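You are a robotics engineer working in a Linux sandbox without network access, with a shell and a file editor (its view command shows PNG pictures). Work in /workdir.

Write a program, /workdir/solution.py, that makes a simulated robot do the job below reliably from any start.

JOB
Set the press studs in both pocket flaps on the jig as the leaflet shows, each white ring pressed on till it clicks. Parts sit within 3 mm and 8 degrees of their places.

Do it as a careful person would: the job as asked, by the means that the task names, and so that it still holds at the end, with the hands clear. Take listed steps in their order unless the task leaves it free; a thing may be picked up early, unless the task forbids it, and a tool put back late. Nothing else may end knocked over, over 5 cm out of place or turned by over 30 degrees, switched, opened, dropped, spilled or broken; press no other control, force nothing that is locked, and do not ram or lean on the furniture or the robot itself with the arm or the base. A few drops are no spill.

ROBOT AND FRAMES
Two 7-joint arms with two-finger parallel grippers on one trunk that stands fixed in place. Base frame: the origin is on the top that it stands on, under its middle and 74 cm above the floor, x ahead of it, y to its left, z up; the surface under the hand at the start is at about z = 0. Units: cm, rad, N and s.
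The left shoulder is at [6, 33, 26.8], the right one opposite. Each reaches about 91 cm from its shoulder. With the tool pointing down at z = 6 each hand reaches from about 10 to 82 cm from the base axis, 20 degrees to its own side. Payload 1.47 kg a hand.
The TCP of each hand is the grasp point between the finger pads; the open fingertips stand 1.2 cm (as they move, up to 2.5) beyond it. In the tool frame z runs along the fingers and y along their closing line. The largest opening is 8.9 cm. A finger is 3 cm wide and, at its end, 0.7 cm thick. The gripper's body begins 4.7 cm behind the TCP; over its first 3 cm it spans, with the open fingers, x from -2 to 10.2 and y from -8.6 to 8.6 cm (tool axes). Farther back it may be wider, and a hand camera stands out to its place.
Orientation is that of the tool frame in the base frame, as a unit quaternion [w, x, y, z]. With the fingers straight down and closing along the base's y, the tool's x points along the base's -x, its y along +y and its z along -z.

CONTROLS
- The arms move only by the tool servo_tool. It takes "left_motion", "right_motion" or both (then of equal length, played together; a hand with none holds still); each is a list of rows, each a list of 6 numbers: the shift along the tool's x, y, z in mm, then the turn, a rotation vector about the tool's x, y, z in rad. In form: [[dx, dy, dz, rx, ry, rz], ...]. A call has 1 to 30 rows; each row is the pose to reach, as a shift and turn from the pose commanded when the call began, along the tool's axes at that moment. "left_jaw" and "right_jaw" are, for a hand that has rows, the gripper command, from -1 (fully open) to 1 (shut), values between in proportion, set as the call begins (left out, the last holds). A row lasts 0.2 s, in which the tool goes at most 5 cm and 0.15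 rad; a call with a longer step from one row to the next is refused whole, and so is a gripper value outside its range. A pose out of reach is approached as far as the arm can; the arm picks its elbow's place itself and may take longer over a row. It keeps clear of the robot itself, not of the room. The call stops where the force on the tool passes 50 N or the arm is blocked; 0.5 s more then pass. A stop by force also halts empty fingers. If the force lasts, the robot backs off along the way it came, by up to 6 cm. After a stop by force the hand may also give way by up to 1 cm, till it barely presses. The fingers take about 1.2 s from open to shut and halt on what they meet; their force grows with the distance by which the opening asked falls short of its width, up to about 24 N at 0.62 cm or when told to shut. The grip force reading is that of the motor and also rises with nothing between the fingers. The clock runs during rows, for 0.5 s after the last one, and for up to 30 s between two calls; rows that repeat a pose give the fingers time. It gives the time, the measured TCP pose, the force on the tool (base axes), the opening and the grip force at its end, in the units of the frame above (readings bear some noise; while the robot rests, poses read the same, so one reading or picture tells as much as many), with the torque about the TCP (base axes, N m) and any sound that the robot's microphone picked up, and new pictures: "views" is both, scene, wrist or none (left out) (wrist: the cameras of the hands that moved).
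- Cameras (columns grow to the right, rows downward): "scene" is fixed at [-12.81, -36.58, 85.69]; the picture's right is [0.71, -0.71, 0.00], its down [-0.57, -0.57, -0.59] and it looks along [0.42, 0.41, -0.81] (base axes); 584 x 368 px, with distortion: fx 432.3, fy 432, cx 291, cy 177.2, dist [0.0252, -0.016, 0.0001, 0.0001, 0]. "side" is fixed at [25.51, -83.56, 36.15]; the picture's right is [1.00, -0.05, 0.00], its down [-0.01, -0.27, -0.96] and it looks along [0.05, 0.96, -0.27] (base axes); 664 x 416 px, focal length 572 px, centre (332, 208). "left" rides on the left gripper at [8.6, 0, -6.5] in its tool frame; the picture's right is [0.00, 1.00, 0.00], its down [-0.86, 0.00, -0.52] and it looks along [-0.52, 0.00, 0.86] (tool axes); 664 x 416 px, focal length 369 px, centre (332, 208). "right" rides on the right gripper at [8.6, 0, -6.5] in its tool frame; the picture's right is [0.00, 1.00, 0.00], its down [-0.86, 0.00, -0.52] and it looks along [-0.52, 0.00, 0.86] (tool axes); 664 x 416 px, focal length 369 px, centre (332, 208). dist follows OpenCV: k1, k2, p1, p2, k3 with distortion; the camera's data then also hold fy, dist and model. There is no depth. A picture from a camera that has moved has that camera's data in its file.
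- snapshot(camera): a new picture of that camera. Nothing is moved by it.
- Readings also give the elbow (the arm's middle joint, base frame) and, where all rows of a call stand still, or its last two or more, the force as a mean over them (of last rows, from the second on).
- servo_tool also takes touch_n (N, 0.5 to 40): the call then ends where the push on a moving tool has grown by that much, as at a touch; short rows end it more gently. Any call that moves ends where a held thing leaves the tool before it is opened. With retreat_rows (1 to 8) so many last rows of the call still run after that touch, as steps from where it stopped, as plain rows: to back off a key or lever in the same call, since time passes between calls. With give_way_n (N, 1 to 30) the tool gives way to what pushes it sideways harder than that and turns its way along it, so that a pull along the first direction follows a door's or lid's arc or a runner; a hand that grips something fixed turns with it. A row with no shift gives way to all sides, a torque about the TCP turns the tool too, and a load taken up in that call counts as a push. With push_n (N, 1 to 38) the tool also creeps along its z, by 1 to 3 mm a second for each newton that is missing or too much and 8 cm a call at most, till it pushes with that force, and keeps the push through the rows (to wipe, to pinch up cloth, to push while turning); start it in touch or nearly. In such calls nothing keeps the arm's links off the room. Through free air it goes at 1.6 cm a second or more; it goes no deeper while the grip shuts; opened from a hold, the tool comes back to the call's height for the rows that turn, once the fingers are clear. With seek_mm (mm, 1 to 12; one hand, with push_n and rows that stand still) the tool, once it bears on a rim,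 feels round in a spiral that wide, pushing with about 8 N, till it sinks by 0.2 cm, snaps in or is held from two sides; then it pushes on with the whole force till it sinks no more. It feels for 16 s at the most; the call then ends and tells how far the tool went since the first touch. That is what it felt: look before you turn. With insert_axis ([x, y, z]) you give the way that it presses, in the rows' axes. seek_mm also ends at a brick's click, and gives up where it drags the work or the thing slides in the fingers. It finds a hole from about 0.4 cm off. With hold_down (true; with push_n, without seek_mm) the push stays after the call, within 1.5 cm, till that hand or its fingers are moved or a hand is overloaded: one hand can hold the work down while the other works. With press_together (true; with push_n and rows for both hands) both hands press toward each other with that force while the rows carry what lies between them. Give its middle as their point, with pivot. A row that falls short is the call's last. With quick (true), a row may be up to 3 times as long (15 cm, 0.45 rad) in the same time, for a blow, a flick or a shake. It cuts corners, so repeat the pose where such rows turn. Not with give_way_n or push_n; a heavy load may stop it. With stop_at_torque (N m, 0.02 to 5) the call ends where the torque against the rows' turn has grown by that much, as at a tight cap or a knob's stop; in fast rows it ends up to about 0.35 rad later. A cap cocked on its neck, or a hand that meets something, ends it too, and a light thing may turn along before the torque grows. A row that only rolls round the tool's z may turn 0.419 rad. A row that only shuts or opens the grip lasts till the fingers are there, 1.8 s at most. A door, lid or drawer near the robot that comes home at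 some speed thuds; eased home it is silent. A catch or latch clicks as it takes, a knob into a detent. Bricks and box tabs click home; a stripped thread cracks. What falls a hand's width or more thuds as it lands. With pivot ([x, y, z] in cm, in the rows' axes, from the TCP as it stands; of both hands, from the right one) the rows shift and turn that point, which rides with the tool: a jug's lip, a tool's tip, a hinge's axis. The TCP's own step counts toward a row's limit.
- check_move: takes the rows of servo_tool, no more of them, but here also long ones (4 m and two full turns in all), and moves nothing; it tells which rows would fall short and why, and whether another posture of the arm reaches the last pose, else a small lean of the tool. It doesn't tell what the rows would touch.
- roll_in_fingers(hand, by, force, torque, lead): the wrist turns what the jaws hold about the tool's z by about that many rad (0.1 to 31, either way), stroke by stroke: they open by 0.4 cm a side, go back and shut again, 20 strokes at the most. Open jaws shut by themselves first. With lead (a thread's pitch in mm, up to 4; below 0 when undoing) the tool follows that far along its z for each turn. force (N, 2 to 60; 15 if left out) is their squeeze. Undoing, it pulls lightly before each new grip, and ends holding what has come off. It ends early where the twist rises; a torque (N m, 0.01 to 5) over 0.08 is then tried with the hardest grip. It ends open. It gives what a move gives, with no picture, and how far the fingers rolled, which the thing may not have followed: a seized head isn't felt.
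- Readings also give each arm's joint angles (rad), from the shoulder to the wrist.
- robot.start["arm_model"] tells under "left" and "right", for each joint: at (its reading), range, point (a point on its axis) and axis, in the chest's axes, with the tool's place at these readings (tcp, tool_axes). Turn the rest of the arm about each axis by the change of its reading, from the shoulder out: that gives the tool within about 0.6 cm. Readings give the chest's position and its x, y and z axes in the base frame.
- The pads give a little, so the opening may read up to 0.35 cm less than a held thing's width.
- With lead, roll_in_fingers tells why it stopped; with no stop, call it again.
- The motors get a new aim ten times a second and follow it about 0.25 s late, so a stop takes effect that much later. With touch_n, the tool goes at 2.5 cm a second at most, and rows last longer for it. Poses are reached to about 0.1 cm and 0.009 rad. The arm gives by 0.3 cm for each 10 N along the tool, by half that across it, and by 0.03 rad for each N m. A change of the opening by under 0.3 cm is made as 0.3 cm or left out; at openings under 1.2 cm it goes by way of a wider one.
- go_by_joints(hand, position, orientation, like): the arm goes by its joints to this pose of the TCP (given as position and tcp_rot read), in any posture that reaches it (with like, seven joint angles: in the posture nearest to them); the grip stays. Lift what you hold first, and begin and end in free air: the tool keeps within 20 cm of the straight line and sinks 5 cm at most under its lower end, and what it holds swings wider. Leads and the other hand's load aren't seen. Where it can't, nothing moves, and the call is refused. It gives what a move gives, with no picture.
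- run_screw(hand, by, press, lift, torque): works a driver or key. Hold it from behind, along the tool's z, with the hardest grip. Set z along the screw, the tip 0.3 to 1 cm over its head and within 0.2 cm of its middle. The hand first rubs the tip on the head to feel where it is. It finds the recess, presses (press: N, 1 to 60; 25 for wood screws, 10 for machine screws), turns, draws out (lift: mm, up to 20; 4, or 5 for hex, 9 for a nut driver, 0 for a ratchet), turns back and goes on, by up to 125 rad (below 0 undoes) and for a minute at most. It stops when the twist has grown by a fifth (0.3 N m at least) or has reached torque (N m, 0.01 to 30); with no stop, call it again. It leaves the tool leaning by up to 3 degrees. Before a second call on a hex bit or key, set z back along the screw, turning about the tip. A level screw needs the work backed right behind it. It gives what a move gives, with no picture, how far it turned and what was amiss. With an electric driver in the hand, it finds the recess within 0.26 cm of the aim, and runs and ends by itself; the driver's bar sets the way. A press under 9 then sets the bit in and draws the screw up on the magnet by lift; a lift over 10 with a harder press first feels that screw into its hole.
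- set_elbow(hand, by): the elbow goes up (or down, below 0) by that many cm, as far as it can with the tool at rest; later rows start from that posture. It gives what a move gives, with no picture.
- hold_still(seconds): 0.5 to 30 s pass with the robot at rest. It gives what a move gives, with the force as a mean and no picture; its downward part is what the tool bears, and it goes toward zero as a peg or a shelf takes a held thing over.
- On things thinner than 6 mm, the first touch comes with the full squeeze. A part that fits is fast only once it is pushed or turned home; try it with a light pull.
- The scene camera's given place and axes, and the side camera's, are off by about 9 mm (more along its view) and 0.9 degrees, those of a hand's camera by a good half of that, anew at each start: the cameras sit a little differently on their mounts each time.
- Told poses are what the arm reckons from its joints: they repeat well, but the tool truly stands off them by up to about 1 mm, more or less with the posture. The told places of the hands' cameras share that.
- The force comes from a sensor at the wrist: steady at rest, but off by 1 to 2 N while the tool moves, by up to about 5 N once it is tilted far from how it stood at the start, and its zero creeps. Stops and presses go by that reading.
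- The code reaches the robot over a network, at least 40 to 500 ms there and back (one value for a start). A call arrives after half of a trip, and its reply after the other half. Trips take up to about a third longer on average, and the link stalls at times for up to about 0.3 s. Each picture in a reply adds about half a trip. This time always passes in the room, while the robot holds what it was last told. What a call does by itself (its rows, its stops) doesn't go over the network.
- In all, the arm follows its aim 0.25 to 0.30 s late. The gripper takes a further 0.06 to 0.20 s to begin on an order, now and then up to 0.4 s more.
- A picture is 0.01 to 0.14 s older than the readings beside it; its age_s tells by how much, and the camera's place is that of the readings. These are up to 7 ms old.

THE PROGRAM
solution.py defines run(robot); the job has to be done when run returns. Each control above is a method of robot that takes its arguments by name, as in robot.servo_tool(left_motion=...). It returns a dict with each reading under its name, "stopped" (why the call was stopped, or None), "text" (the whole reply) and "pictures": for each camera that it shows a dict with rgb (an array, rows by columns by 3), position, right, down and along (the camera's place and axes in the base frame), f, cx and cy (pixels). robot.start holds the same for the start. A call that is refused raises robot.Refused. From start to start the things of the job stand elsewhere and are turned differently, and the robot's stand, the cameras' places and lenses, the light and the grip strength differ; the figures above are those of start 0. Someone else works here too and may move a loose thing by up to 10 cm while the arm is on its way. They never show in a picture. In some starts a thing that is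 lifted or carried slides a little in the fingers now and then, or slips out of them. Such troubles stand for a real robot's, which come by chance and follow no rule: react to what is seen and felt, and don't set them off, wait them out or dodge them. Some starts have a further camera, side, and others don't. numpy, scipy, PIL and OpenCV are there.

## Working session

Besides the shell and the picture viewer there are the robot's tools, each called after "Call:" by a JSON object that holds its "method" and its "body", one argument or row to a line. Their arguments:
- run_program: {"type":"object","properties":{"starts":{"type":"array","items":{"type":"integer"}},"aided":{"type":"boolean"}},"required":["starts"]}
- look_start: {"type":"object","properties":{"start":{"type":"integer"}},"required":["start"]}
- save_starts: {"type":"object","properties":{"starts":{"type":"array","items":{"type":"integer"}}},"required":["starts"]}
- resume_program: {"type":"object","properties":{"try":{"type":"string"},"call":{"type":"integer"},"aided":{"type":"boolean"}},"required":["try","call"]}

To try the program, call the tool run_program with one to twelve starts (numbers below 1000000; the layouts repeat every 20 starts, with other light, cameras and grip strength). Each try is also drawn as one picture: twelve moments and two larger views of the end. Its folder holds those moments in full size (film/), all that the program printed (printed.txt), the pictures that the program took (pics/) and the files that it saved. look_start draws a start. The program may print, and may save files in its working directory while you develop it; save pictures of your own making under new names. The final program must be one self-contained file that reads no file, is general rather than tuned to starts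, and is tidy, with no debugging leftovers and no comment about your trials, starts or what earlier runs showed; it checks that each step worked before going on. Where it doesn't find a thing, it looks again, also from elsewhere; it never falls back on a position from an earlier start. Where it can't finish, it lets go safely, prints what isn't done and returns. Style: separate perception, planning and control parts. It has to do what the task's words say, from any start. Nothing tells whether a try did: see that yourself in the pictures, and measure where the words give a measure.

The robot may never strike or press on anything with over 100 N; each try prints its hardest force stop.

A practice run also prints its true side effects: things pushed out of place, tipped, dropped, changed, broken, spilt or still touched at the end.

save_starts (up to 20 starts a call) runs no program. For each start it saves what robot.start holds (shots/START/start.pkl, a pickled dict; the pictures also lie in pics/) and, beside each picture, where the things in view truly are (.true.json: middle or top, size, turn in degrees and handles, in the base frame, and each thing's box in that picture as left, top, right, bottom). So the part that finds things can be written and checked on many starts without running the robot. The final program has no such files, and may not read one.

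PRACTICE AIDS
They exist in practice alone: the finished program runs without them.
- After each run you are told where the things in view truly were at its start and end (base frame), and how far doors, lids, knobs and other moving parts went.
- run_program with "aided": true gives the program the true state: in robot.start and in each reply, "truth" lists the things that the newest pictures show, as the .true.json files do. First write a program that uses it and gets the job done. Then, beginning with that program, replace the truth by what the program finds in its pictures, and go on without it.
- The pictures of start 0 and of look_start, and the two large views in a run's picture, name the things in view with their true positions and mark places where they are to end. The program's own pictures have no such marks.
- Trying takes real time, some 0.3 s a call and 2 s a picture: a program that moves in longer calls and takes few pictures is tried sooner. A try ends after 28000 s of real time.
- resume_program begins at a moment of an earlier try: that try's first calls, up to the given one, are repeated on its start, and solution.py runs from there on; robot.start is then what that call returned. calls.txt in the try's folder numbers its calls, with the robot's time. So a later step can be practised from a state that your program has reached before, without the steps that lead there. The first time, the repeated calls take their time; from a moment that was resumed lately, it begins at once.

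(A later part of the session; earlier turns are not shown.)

Call:
{"method": "run_program", "body": {
  "starts": [0],
  "aided": true
}}

```text
start 0: the program ran to its end; ended at 54 s after 53 calls; force stops 0; side effects: none; picture: runs/002_start0/film.png
truly, at the start (base frame, cm): sewn pocket flap middle [37.2, 14.5, 2.4], turned -87.0 degrees; sewn pocket flap middle [37.2, -23.5, 2.4], turned -93.0 degrees; stud cap middle [19.3, 22.8, 1.6], turned 38.0 degrees; stud cap middle [11.2, -12.9, 0.7], turned 34.0 degrees; stud cap middle [26.7, 17.0, 2.4], turned -90.0 degrees; stud cap middle [43.7, 13.9, 1.6], turned 101.0 degrees; stud ring middle [20.7, -20.0, 1.9], turned -90.0 degrees; stud ring middle [20.7, -26.0, 1.9], turned -90.0 degrees; stud ring middle [26.7, -20.0, 1.9], turned -90.0 degrees; stud ring middle [26.7, -26.0, 1.9], turned -90.0 degrees; press stud leaflet middle [58.9, -5.2, 13.3], turned -91.0 degrees; press stud board middle [31.2, -4.5, 1.2], turned -90.0 degrees; stud jig middle [26.2, -4.5, 2.5], turned -90.0 degrees
truly, at the end (base frame, cm): sewn pocket flap middle [37.2, 14.5, 2.4], turned -87.0 degrees; sewn pocket flap middle [37.2, -23.5, 2.4], turned -93.0 degrees; stud cap middle [19.3, 22.8, 1.6], turned 38.0 degrees; stud cap middle [11.2, -12.9, 0.7], turned 34.0 degrees; stud cap middle [26.7, 17.0, 2.4], turned -90.0 degrees; stud cap middle [43.7, 13.9, 1.6], turned 101.0 degrees; stud ring middle [20.7, -20.0, 1.9], turned -90.0 degrees; stud ring middle [20.7, -26.0, 1.9], turned -90.0 degrees; stud ring middle [26.7, -20.0, 1.9], turned -90.0 degrees; stud ring middle [26.7, -26.0, 1.9], turned -90.0 degrees; press stud board middle [31.2, -4.5, 1.2], turned -90.0 degrees; stud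 jig middle [26.2, -4.5, 2.5], turned -90.0 degrees; press stud leaflet middle [58.9, -5.2, 13.3], turned -91.0 degrees
.95] err [-0.01 -0.02 -0.05] 0.0085 None F [0.2, -0.2, 0.2] t 13.0
move left [26.  -4.5 14. ] -> [26.01 -4.52 14.04] err [ 0.01 -0.02  0.04] 0.0045 None F [0.2, -0.4, -0.2] t 14.2
move left [22.  -4.5  8. ] -> [22.02 -4.44  8.02] err [0.02 0.06 0.02] 0.0045 None F [-0.1, 0.0, -0.2] t 15.7
move left [30.  -4.5  8. ] -> [30.07 -4.51  7.97] err [ 0.07 -0.01 -0.03] 0.0057 None F [-0.1, -0.3, 0.0] t 17.2
move left [26.  -4.5 12. ] -> [25.92 -4.52 12.07] err [-0.08 -0.02  0.07] 0.0028 None F [0.0, -0.6, 0.1] t 21.2
move left [26 -2  8] -> [25.96 -1.99  7.97] err [-0.04  0.01 -0.03] 0.0054 None F [0.2, -0.5, 0.1] t 23.5
move left [26.7 17.  14. ] -> [26.16  3.45  9.76] err [ -0.54 -13.55  -4.24] 1.1765 stopped in row 6 (left hand): the arm was blocked (forearm on something outside); the commanded pose is now the measured one F [0.4, -0.2, 0.4] t 26.5
move left [26.7 17.   5.5] -> [26.22  5.55  9.08] err [ -0.48 -11.45   3.58] 1.0029 stopped in row 4 (left hand): the arm was blocked (forearm on something outside); the commanded pose is now the measured one F [0.0, -0.3, 0.0] t 28.2
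move left [37.2 14.5  9. ] -> [27.03  6.35  9.05] err [-10.17  -8.15   0.05] 0.8986 stopped in row 3 (left hand): the arm was blocked (forearm on something outside); the commanded pose is now the measured one F [0.0, -0.1, 0.2] t 29.7
move left [37.2 19.   7. ] -> [27.04  6.35  9.02] err [-10.16 -12.65   2.02] 0.781 stopped in row 2 (left hand): the arm was blocked (forearm on something outside); the commanded pose is now the measured one F [0.1, -0.4, 0.1] t 31.2
move left [33.  14.5  7. ] -> [32.96 14.46  7.04] err [-0.04 -0.04  0.04] 0.0075 None F [0.2, -0.2, -0.2] t 34.0
move left [33 24 20] -> [33.32 15.89  9.13] err [  0.32  -8.11 -10.87] 0.6032 stopped in row 3 (left hand): the arm was blocked (forearm on something outside); the commanded pose is now the measured one F [0.0, 0.0, 0.0] t 36.6
jaw left 0 4.45 0.0 t 38.4
jaw left 0.4 2.62 0.1 t 40.1
jaw left 0.6 1.71 0.0 t 41.8
jaw left 0.8 0.84 0.1 t 43.4
jaw left 1 0.0 19.5 t 44.9
move right [ 26.7 -23.   10. ] -> [ 26.7  -22.94  10.02] err [0.   0.06 0.02] 0.002 None F [0.2, -0.2, 0.2] t 47.5
move right [ 26.7 -20.    5. ] -> [ 26.7  -20.03   4.99] err [ 0.   -0.03 -0.01] 0.0066 None F [-0.3, 0.2, 0.2] t 49.0
move right [ 24 -20   6] -> [ 25.39 -19.95   5.52] err [ 1.39  0.05 -0.48] 0.299 None F [0.0, 0.1, -0.3] t 51.8
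move right [ 30 -20  20] -> [ 29.89 -19.98  20.  ] err [-0.11  0.02  0.  ] 0.0063 None F [0.0, 0.4, 0.1] t 53.7
```

```bash
cd /workdir && ls runs/002_start0 runs/002_start0/pics runs/002_start0/film; cut -c1-400 runs/002_start0/printed.txt | head -60; head -30 runs/002_start0/calls.txt | cut -c1-300
```

```text
runs/002_start0:
calls.txt
film
film.png
log.pkl
pics
printed.txt
solution.py

runs/002_start0/film:
00_0s.png
01_5s.png
02_11s.png
03_16s.png
04_21s.png
05_26s.png
06_26s.png
07_34s.png
08_40s.png
09_45s.png
10_52s.png
11_54s.png

runs/002_start0/pics:
000_left.json
000_left.png
000_right.json
000_right.png
000_scene.json
000_scene.png
000_side.json
000_side.png
003_left.json
003_left.png
004_left.json
004_left.png
007_left.json
007_left.png
009_left.json
009_left.png
011_left.json
011_left.png
014_left.json
014_left.png
017_left.json
017_left.png
019_left.json
019_left.png
022_left.json
022_left.png
025_left.json
025_left.png
027_left.json
027_left.png
030_left.json
030_left.png
032_left.json
032_left.png
034_left.json
034_left.png
036_left.json
036_left.png
039_left.json
039_left.png
042_left.json
042_left.png
045_left.json
045_left.png
047_left.json
047_left.png
049_left.json
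049_left.png
051_left.json
051_left.png
053_side.json
053_side.png
055_right.json
055_right.png
057_right.json
057_right.png
058_side.json
058_side.png
061_right.json
061_right.png
/workdir/runs/002_start0 ['.link', 'solution.py', 'printed.txt', 'pics']
[{'name': 'sewn pocket flap', 'centre': [37.2, 14.5, 2.4], 'size': [13.5, 5.9, 0.2], 'yaw': -87.0, 'tilt': 0, 'foot_top_z': [2.3, 2.6]}, {'name': 'sewn pocket flap', 'centre': [37.2, -23.5, 2.4], 'size': [13.5, 5.9, 0.2], 'yaw': -93.0, 'tilt': 0, 'foot_top_z': [2.3, 2.6]}, {'name': 'stud cap', 'centre': [19.3, 22.8, 1.6], 'size': [2.0, 2.0, 1.4], 'yaw': 38.0, 'tilt': 0, 'foot_top_z': [0.9, 2.3]}, 
move right [ 38 -25  30] -> [ 38.04 -25.03  30.04] err [ 0.04 -0.03  0.04] 0.0049 None F [0.0, 0.2, -0.2] t 1.3
move left [38  3 26] -> [38.01  3.03 26.05] err [0.01 0.03 0.05] 0.0062 None F [0.0, 0.1, 0.1] t 3.1
dict_keys(['stopped', 'text', 'taken', 'truth', 'pictures'])
taken
move left [46  6 20] -> [45.98  5.94 19.98] err [-0.02 -0.06 -0.02] 0.0036 None F [0.3, -0.1, 0.5] t 5.1
move left [46 -8 20] -> [45.99 -8.01 19.99] err [-0.01 -0.01 -0.01] 0.0036 None F [0.1, -0.7, 0.1] t 7.1
move left [44  4 12] -> [44.03  4.06 12.11] err [0.03 0.06 0.11] 0.0062 None F [0.2, 0.3, 0.2] t 9.0
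move left [44 -8 12] -> [43.98 -8.03 11.88] err [-0.02 -0.03 -0.12] 0.0086 None F [0.2, -0.3, 0.3] t 10.9
move left [30.  -4.5 20. ] -> [29.99 -4.52 19.95] err [-0.01 -0.02 -0.05] 0.0085 None F [0.2, -0.2, 0.2] t 13.0
move left [26.  -4.5 14. ] -> [26.01 -4.52 14.04] err [ 0.01 -0.02  0.04] 0.0045 None F [0.2, -0.4, -0.2] t 14.2
move left [22.  -4.5  8. ] -> [22.02 -4.44  8.02] err [0.02 0.06 0.02] 0.0045 None F [-0.1, 0.0, -0.2] t 15.7
move left [30.  -4.5  8. ] -> [30.07 -4.51  7.97] err [ 0.07 -0.01 -0.03] 0.0057 None F [-0.1, -0.3, 0.0] t 17.2
move left [26.  -4.5 12. ] -> [25.92 -4.52 12.07] err [-0.08 -0.02  0.07] 0.0028 None F [0.0, -0.6, 0.1] t 21.2
move left [26 -2  8] -> [25.96 -1.99  7.97] err [-0.04  0.01 -0.03] 0.0054 None F [0.2, -0.5, 0.1] t 23.5
move left [26.7 17.  14. ] -> [26.16  3.45  9.76] err [ -0.54 -13.55  -4.24] 1.1765 stopped in row 6 (left hand): the arm was blocked (forearm on something outside); the commanded pose is now the measured one F [0.4, -0.2, 0.4] t 26.5
move left [26.7 17.   5.5] -> [26.22  5.55  9.08] err [ -0.48 -11.45   3.58] 1.0029 stopped in row 4 (left hand): the arm was blocked (forearm on something outside); the commanded pose is now the measured one F [0.0, -0.3, 0.0] t 28.2
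move left [37.2 14.5  9. ] -> [27.03  6.35  9.05] err [-10.17  -8.15   0.05] 0.8986 stopped in row 3 (left hand): the arm was blocked (forearm on something outside); the commanded pose is now the measured one F [0.0, -0.1, 0.2] t 29.7
move left [37.2 19.   7. ] -> [27.04  6.35  9.02] err [-10.16 -12.65   2.02] 0.781 stopped in row 2 (left hand): the arm was blocked (forearm on something outside); the commanded pose is now the measured one F [0.1, -0.4, 0.1] t 31.2
move left [33.  14.5  7. ] -> [32.96 14.46  7.04] err [-0.04 -0.04  0.04] 0.0075 None F [0.2, -0.2, -0.2] t 34.0
move left [33 24 20] -> [33.32 15.89  9.13] err [  0.32  -8.11 -10.87] 0.6032 stopped in row 3 (left hand): the arm was blocked (forearm on something outside); the commanded pose is now the measured one F [0.0, 0.0, 0.0] t 36.6
jaw left 0 4.45 0.0 t 38.4
jaw left 0.4 2.62 0.1 t 40.1
jaw left 0.6 1.71 0.0 t 41.8
jaw left 0.8 0.84 0.1 t 43.4
jaw left 1 0.0 19.5 t 44.9
move right [ 26.7 -23.   10. ] -> [ 26.7  -22.94  10.02] err [0.   0.06 0.02] 0.002 None F [0.2, -0.2, 0.2] t 47.5
move right [ 26.7 -20.    5. ] -> [ 26.7  -20.03   4.99] err [ 0.   -0.03 -0.01] 0.0066 None F [-0.3, 0.2, 0.2] t 49.0
move right [ 24 -20   6] -> [ 25.39 -19.95   5.52] err [ 1.39  0.05 -0.48] 0.299 None F [0.0, 0.1, -0.3] t 51.8
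move right [ 30 -20  20] -> [ 29.89 -19.98  20.  ] err [-0.11  0.02  0.  ] 0.0063 None F [0.0, 0.4, 0.1] t 53.7
1 1.3 s servo_tool
2 3.1 s servo_tool
3 3.3 s snapshot
4 3.6 s snapshot
5 5.1 s servo_tool
6 5.4 s snapshot
7 7.1 s servo_tool
8 7.3 s snapshot
9 9.0 s servo_tool
10 9.2 s snapshot
11 10.9 s servo_tool
12 11.1 s snapshot
13 13.0 s servo_tool
14 14.2 s servo_tool
15 14.4 s snapshot
16 15.7 s servo_tool
17 16.0 s snapshot
18 17.2 s servo_tool
19 17.5 s snapshot
20 21.2 s servo_tool
21 21.4 s snapshot
22 23.5 s servo_tool
23 23.8 s snapshot
24 26.5 s servo_tool
25 26.7 s snapshot
26 28.2 s servo_tool
27 28.4 s snapshot
28 29.7 s servo_tool
29 29.9 s snapshot
30 31.2 s servo_tool
```

View /workdir/runs/002_start0/film.png

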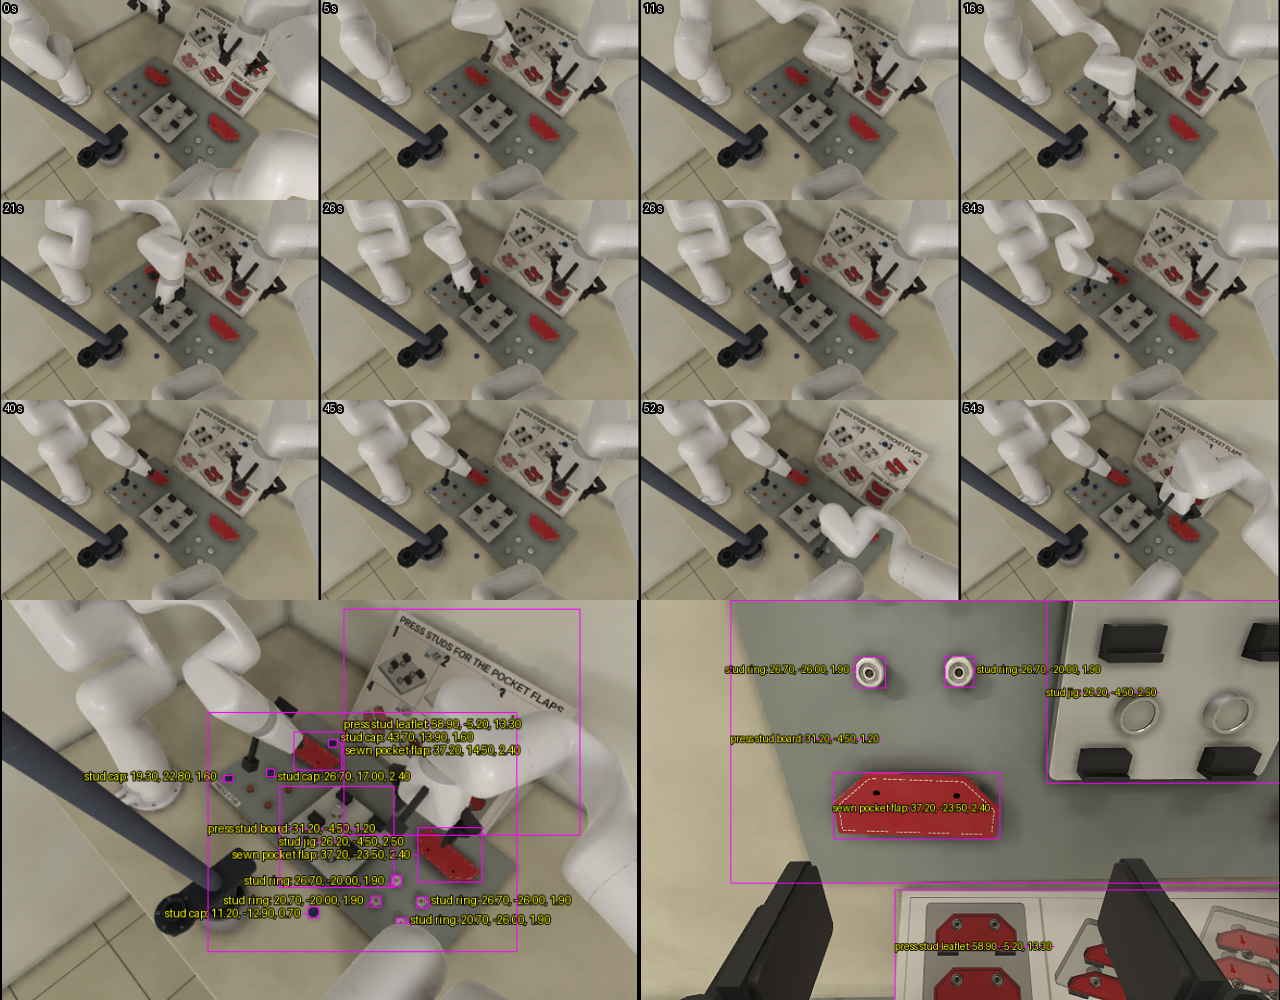

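```bash
cd /workdir && cat > dev/sheet.py <<'EOF'
import sys,pickle,cv2,numpy as np
def sheet(ims,cols,out,scale=1):
    h=max(i.shape[0] for i in ims); w=max(i.shape[1] for i in ims)
    rows=(len(ims)+cols-1)//cols
    S=np.zeros((rows*h,cols*w,3),np.uint8)
    for k,i in enumerate(ims): S[k//cols*h:k//cols*h+i.shape[0],k%cols*w:k%cols*w+i.shape[1]]=i
    if scale!=1: S=cv2.resize(S,None,fx=scale,fy=scale,interpolation=cv2.INTER_CUBIC if scale>1 else cv2.INTER_AREA)
    cv2.imwrite(out,S)
if __name__=='__main__':
    L=pickle.load(open(sys.argv[1]+'/log.pkl','rb'))
    tags=sys.argv[4:]
    ims=[]
    for t in tags:
        rot=t.endswith('^'); t=t.rstrip('^')
        for r in L:
            if r['tag']==t:
                im=np.ascontiguousarray(r['rgb'][:,:,::-1])
                if rot: im=np.ascontiguousarray(im[::-1,::-1])
                cv2.putText(im,t,(5,15),0,0.5,(0,255,255)); ims.append(im)
    sheet(ims,int(sys.argv[2]),'tmp/s.png',float(sys.argv[3]))
EOF
python3 dev/sheet.py runs/002_start0 2 1.3 leaf2^ leaf3^ leaf4^ leaf5^; cp tmp/s.png tmp/s1.png; python3 dev/sheet.py runs/002_start0 2 1.3 jig1 jig2 jig4 jig5
```

```text
(no output)
```

View /workdir/tmp/s1.png

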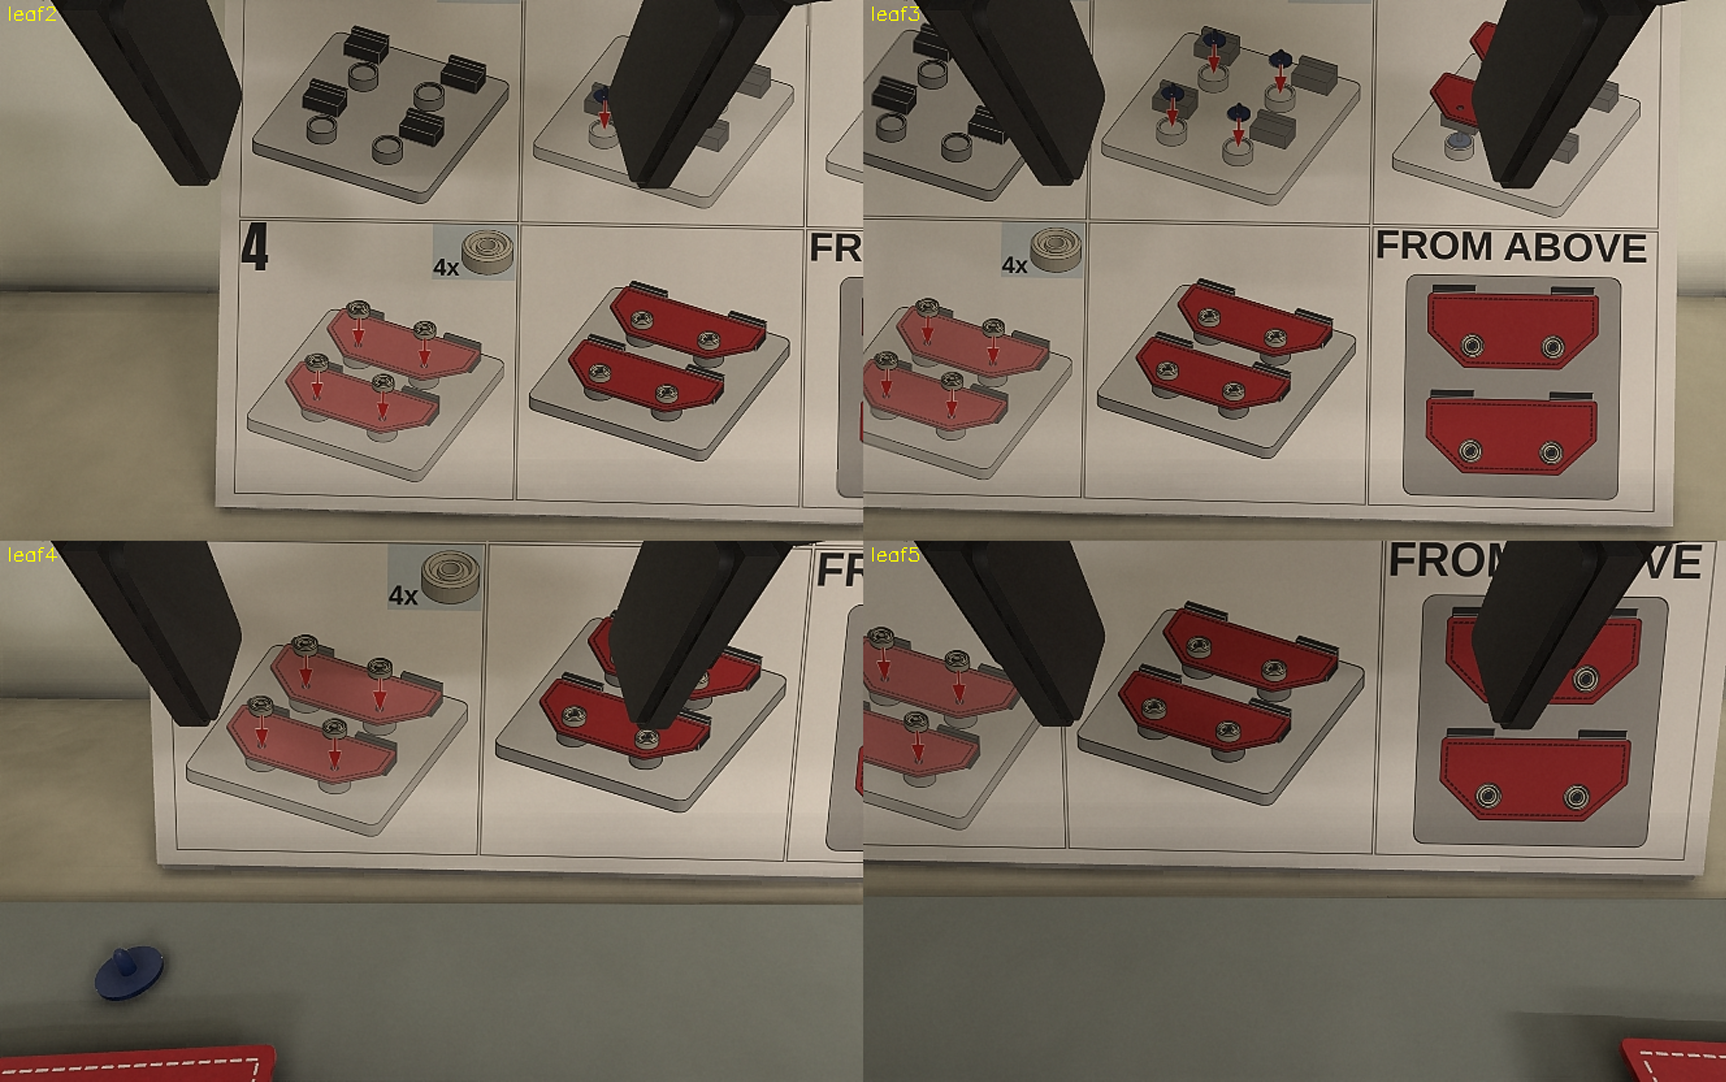

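View /workdir/tmp/s.png

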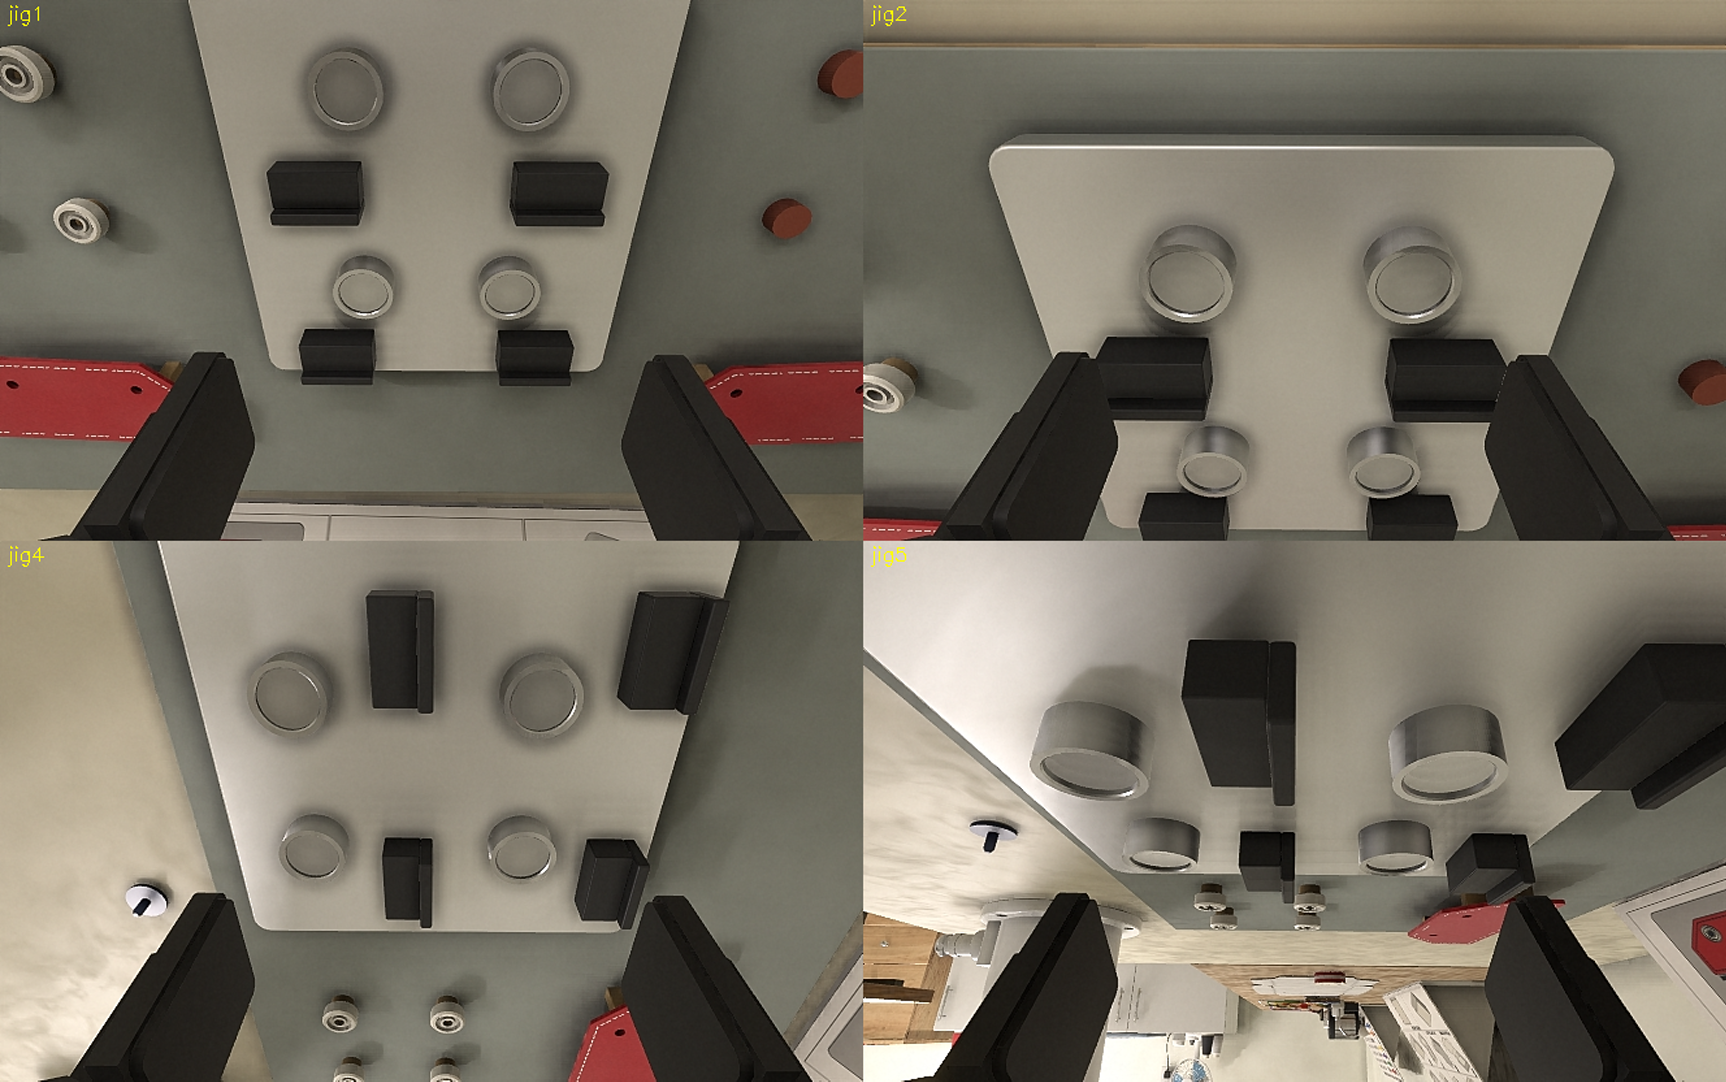

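```bash
cd /workdir && python3 dev/sheet.py runs/002_start0 2 1.3 flap3 ring1 ring2 ring3; cp tmp/s.png tmp/s1.png; python3 dev/sheet.py runs/002_start0 2 1.3 jaw0.6 jaw1.0 closed open
```

```text
(no output)
```

View /workdir/tmp/s1.png

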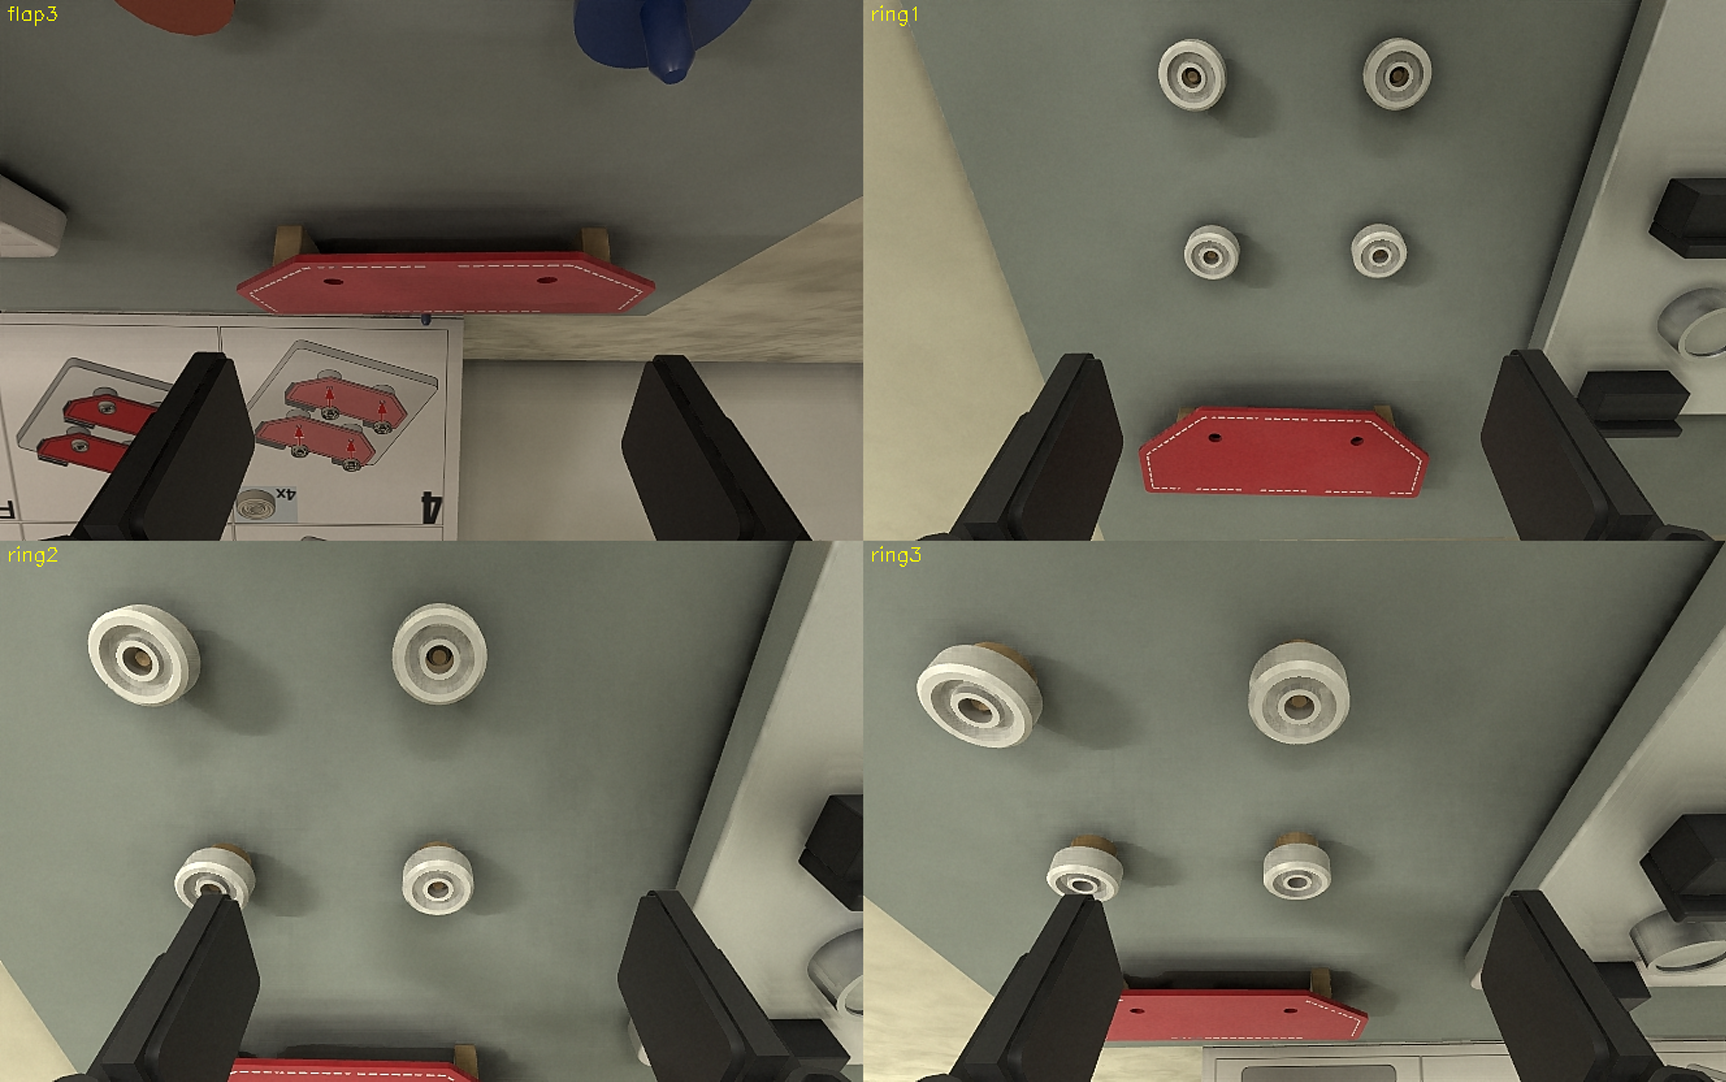

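View /workdir/tmp/s.png

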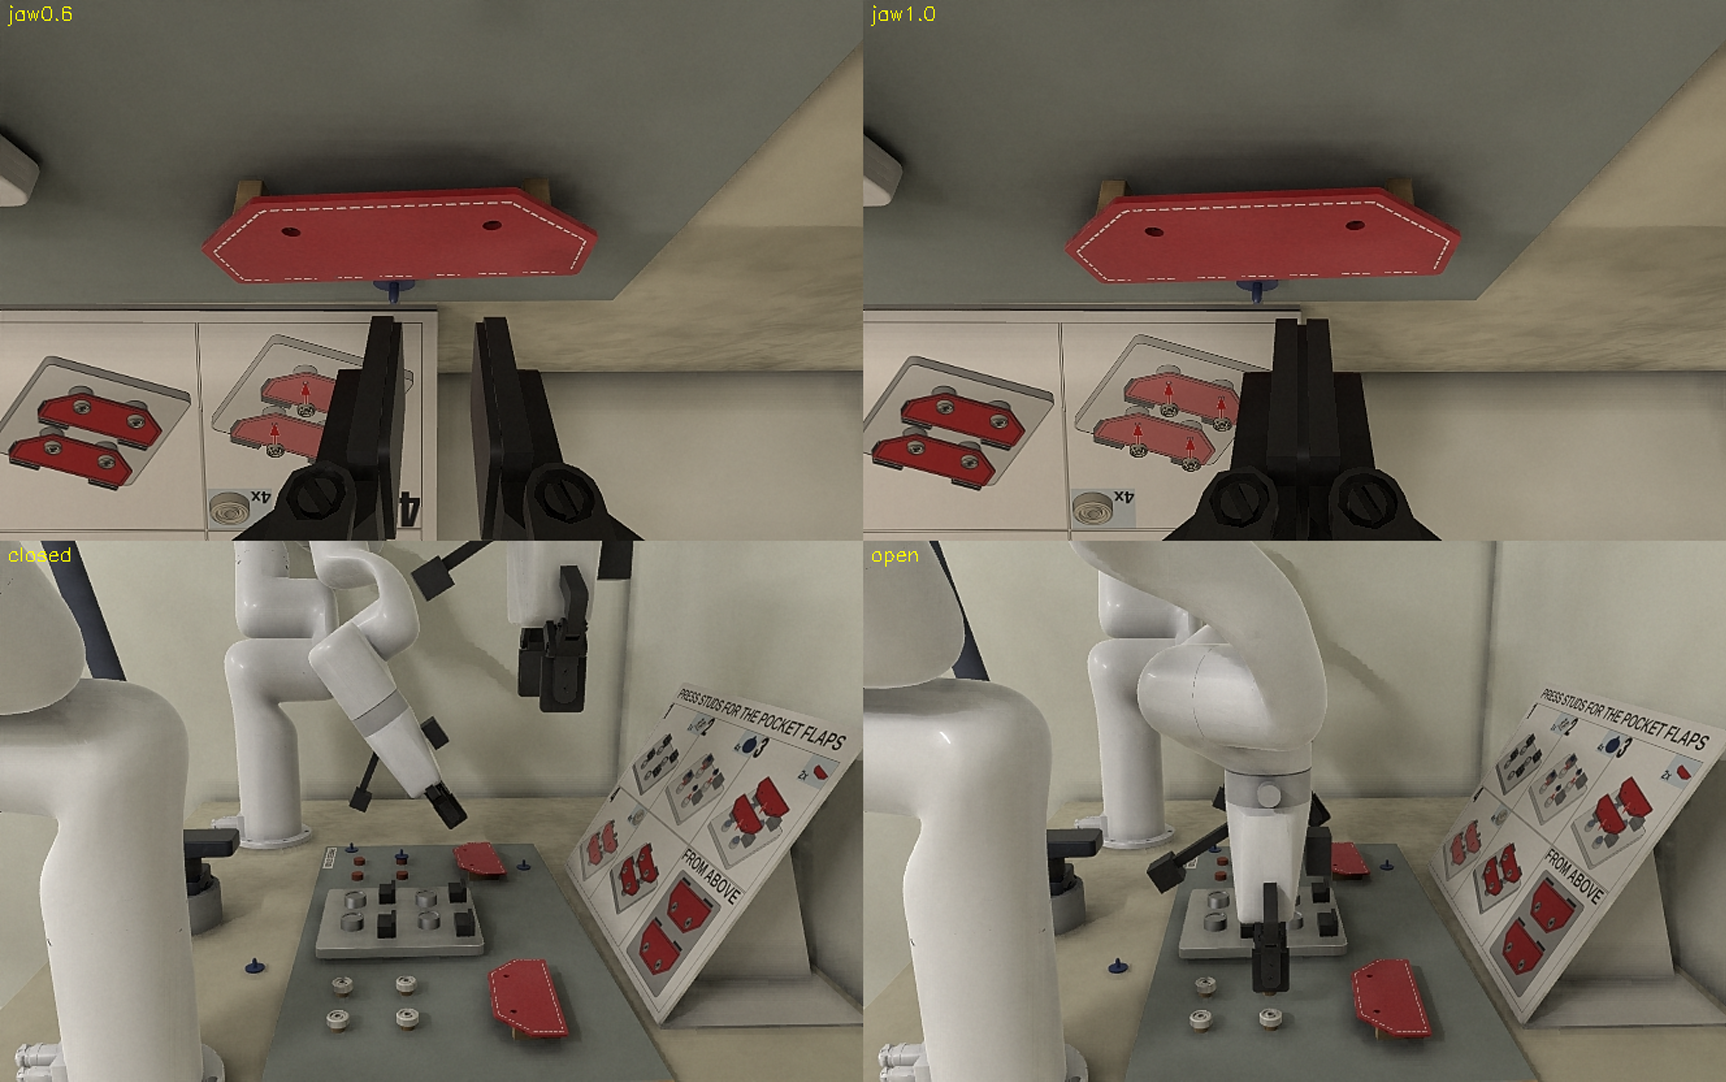

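```bash
cd /workdir && python3 -c "
import pickle,cv2,numpy as np,sys
sys.path.insert(0,'dev')
from sheet import sheet
L=pickle.load(open('runs/002_start0/log.pkl','rb'))
for r in L:
    h=r['cam'] if r['cam'] in('left','right') else 'right'
    print(r['tag'],r['read'][h+'_position'],r['read'][h+'_joint angles'],r['read'][h+'_elbow'])
for cam in ('scene','side'):
    ims=[]
    for s in range(20):
        d=pickle.load(open(f'shots/{s}/start.pkl','rb'))
        p=d['pictures'][cam]
        print(s,cam,p['position'],p['along'],p['f'],p['rgb'].shape)
        im=np.ascontiguousarray(p['rgb'][:,:,::-1]); cv2.putText(im,str(s),(5,25),0,0.9,(0,255,255),2); ims.append(im)
    sheet(ims,4,f'tmp/{cam}.png',0.75 if cam=='scene' else 0.66)
"
```

```text
leaf1 [38.01, 3.03, 26.05] [0.689, -0.342, 0.197, 2.412, -0.45, 0.796, -1.981] [1.5, 35.4, 56.11]
leaf2 [45.98, 5.94, 19.98] [0.571, -0.133, 0.098, 2.414, -0.597, 0.532, -2.004] [6.8, 31.9, 56.51]
leaf3 [45.99, -8.01, 19.99] [0.686, 0.192, 0.23, 2.007, -0.672, 0.737, -1.775] [13.38, 25.39, 54.61]
leaf4 [44.03, 4.06, 12.11] [0.536, 0.045, 0.157, 2.424, -0.651, 0.431, -1.892] [11.2, 28.98, 55.81]
leaf5 [43.98, -8.03, 11.88] [0.67, 0.312, 0.241, 2.058, -0.672, 0.635, -1.73] [16.09, 23.4, 53.1]
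jig1 [26.01, -4.52, 14.04] [0.628, -0.028, 0.45, 2.339, 0.019, 0.831, -2.075] [7.81, 28.81, 56.21]
jig2 [22.02, -4.44, 8.02] [0.67, 0.056, 0.494, 2.461, -0.042, 0.634, -1.944] [9.4, 27.21, 55.79]
jig3 [30.07, -4.51, 7.97] [0.585, 0.171, 0.415, 2.325, -0.113, 0.658, -2.058] [12.92, 25.91, 54.9]
jig4 [25.92, -4.52, 12.07] [-0.422, 0.625, 1.588, 2.314, -0.771, 0.998, -3.06] [23.72, 35.21, 50.59]
jig5 [25.96, -1.99, 7.97] [-0.791, 0.822, 1.379, 2.672, -1.625, 0.258, -2.728] [25.29, 45.1, 46.01]
cap1 [26.16, 3.45, 9.76] [-1.19, 0.695, 1.778, 2.84, -1.299, 0.372, -2.496] [17.41, 47.71, 50.0]
cap2 [26.22, 5.55, 9.08] [-1.274, 0.696, 1.847, 2.875, -1.26, 0.435, -2.375] [15.99, 48.41, 50.19]
flap1 [27.03, 6.35, 9.05] [-1.288, 0.696, 1.876, 2.859, -1.204, 0.497, -2.327] [15.69, 48.49, 50.29]
flap2 [27.04, 6.35, 9.02] [-1.286, 0.698, 1.873, 2.859, -1.208, 0.497, -2.339] [15.79, 48.49, 50.32]
flap3 [32.96, 14.46, 7.04] [-1.475, 0.454, 2.173, 2.948, -1.822, 0.778, -0.871] [11.31, 42.71, 54.4]
jaw0.0 [33.32, 15.89, 9.12] [-1.662, 0.602, 2.255, 2.964, -1.628, 0.763, -1.192] [8.8, 47.21, 52.8]
jaw0.4 [33.32, 15.89, 9.12] [-1.662, 0.602, 2.255, 2.964, -1.628, 0.763, -1.192] [8.8, 47.21, 52.8]
jaw0.6 [33.32, 15.89, 9.12] [-1.662, 0.602, 2.255, 2.964, -1.628, 0.763, -1.192] [8.8, 47.21, 52.8]
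jaw0.8 [33.32, 15.89, 9.12] [-1.662, 0.602, 2.255, 2.964, -1.628, 0.763, -1.192] [8.8, 47.21, 52.8]
jaw1.0 [33.32, 15.89, 9.12] [-1.662, 0.602, 2.255, 2.964, -1.628, 0.763, -1.192] [8.8, 47.21, 52.8]
closed [38.03, -25.02, 29.99] [1.229, -0.738, -0.712, 2.285, -0.459, 1.471, -2.433] [3.59, -49.91, 51.2]
ring1 [26.7, -22.94, 10.02] [1.072, -0.857, -0.749, 2.986, -0.672, 0.977, -2.196] [-0.29, -51.99, 48.89]
ring2 [26.7, -20.03, 4.99] [1.223, -0.524, -0.857, 2.991, -0.698, 0.635, -2.11] [5.81, -45.3, 53.92]
open [26.7, -20.03, 4.99] [1.223, -0.524, -0.857, 2.991, -0.698, 0.635, -2.11] [5.81, -45.3, 53.92]
ring3 [25.39, -19.95, 5.52] [1.415, -1.049, -1.119, 3.152, -1.477, 1.021, -1.532] [6.91, -57.7, 43.4]
0 scene [-12.81 -36.58  85.69] [ 0.4151  0.4137 -0.8103] 432.3 (368, 584, 3)
1 scene [ 10.   -69.35  62.98] [ 0.2666  0.7506 -0.6046] 489.6 (368, 584, 3)
2 scene [ -9.17 -35.26  84.68] [ 0.4132  0.4586 -0.7867] 460.2 (368, 584, 3)
3 scene [ 41.25 -60.34  73.24] [-0.2099  0.5632 -0.7992] 507.3 (368, 584, 3)
4 scene [  25.14 -104.42   76.63] [ 0.0431  0.8443 -0.5341] 507.3 (368, 584, 3)
5 scene [ 59.41 -64.84  68.65] [-0.2934  0.6621 -0.6896] 409.3 (368, 584, 3)
6 scene [ 19.48 -58.7   73.14] [ 0.1647  0.659  -0.7339] 507.3 (368, 584, 3)
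7 scene [ 18.34 -60.44  73.69] [ 0.2122  0.6621 -0.7188] 507.3 (368, 584, 3)
8 scene [ -2.03 -48.56  83.12] [ 0.2909  0.501  -0.8151] 469.3 (368, 584, 3)
9 scene [ 49.56 -72.72  65.18] [-0.1554  0.7158 -0.6808] 507.3 (368, 584, 3)
10 scene [ 54.11 -51.45  70.49] [-0.3583  0.5886 -0.7247] 408.1 (368, 584, 3)
11 scene [ 52.02 -61.05  72.39] [-0.2272  0.6024 -0.7652] 457.8 (368, 584, 3)
12 scene [ 41.42 -55.28  75.82] [-0.1629  0.5791 -0.7988] 507.3 (368, 584, 3)
13 scene [ 35.41 -55.75  70.68] [-0.1087  0.6916 -0.7141] 451.4 (368, 584, 3)
14 scene [ 23.47 -72.3   59.41] [ 0.0793  0.8176 -0.5703] 463.7 (368, 584, 3)
15 scene [ 42.14 -50.06  74.22] [-0.0432  0.6082 -0.7926] 507.3 (368, 584, 3)
16 scene [ 50.87 -80.08  58.34] [-0.2265  0.7707 -0.5955] 457.9 (368, 584, 3)
17 scene [ 36.74 -59.63  73.93] [-0.1472  0.6525 -0.7433] 454.4 (368, 584, 3)
18 scene [ 19.85 -99.69  77.41] [ 0.1422  0.8271 -0.5438] 507.3 (368, 584, 3)
19 scene [  7.81 -69.75  57.18] [ 0.2832  0.8063 -0.5193] 507.3 (368, 584, 3)
0 side [ 25.51 -83.56  36.15] [ 0.0516  0.9616 -0.2697] 571.5 (416, 664, 3)
1 side [ 9.34 23.61 91.99] [ 0.1452 -0.3237 -0.935 ] 529.9 (416, 664, 3)
2 side [12.84 32.07 94.62] [ 0.1254 -0.3432 -0.9309] 565.3 (416, 664, 3)
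3 side [-1.25 -6.96 96.37] [ 0.2559  0.0377 -0.966 ] 493.7 (416, 664, 3)
4 side [ 5.97 17.68 95.61] [ 0.2421 -0.2712 -0.9316] 538.8 (416, 664, 3)
5 side [  7.94 -35.75  96.14] [ 0.1278  0.3408 -0.9314] 571.5 (416, 664, 3)
6 side [ -7.65  23.51 130.41] [ 0.1895 -0.1606 -0.9687] 571.5 (416, 664, 3)
7 side [ -7.92  22.47 129.76] [ 0.2614 -0.1781 -0.9487] 571.5 (416, 664, 3)
8 side [  43.44 -100.43   84.59] [-0.0859  0.752  -0.6535] 571.5 (416, 664, 3)
9 side [  1.35 -22.55  97.37] [ 0.2254  0.2139 -0.9505] 468.4 (416, 664, 3)
10 side [-4.94 11.12 93.97] [ 0.3269 -0.0735 -0.9422] 511.5 (416, 664, 3)
11 side [ 14.59 -87.54  34.42] [ 0.2207  0.9444 -0.2437] 571.5 (416, 664, 3)
12 side [10.77 12.   98.74] [ 0.1862 -0.1448 -0.9718] 464.7 (416, 664, 3)
13 side [ 6.17  0.45 97.68] [ 0.2397  0.0574 -0.9691] 460.7 (416, 664, 3)
14 side [-1.85 -4.79 95.86] [ 0.2497  0.0806 -0.965 ] 443.3 (416, 664, 3)
15 side [14.58 19.09 98.07] [ 0.1619 -0.1998 -0.9664] 539.3 (416, 664, 3)
16 side [ 12.9  -17.12  98.89] [ 0.2073  0.1292 -0.9697] 525.8 (416, 664, 3)
17 side [ -16.86 -105.74   50.13] [ 0.3568  0.8884 -0.289 ] 571.5 (416, 664, 3)
18 side [-2.78 21.29 93.78] [ 0.286  -0.2563 -0.9233] 460.9 (416, 664, 3)
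19 side [12.03 25.6  95.58] [ 0.1596 -0.2804 -0.9465] 475.2 (416, 664, 3)
```

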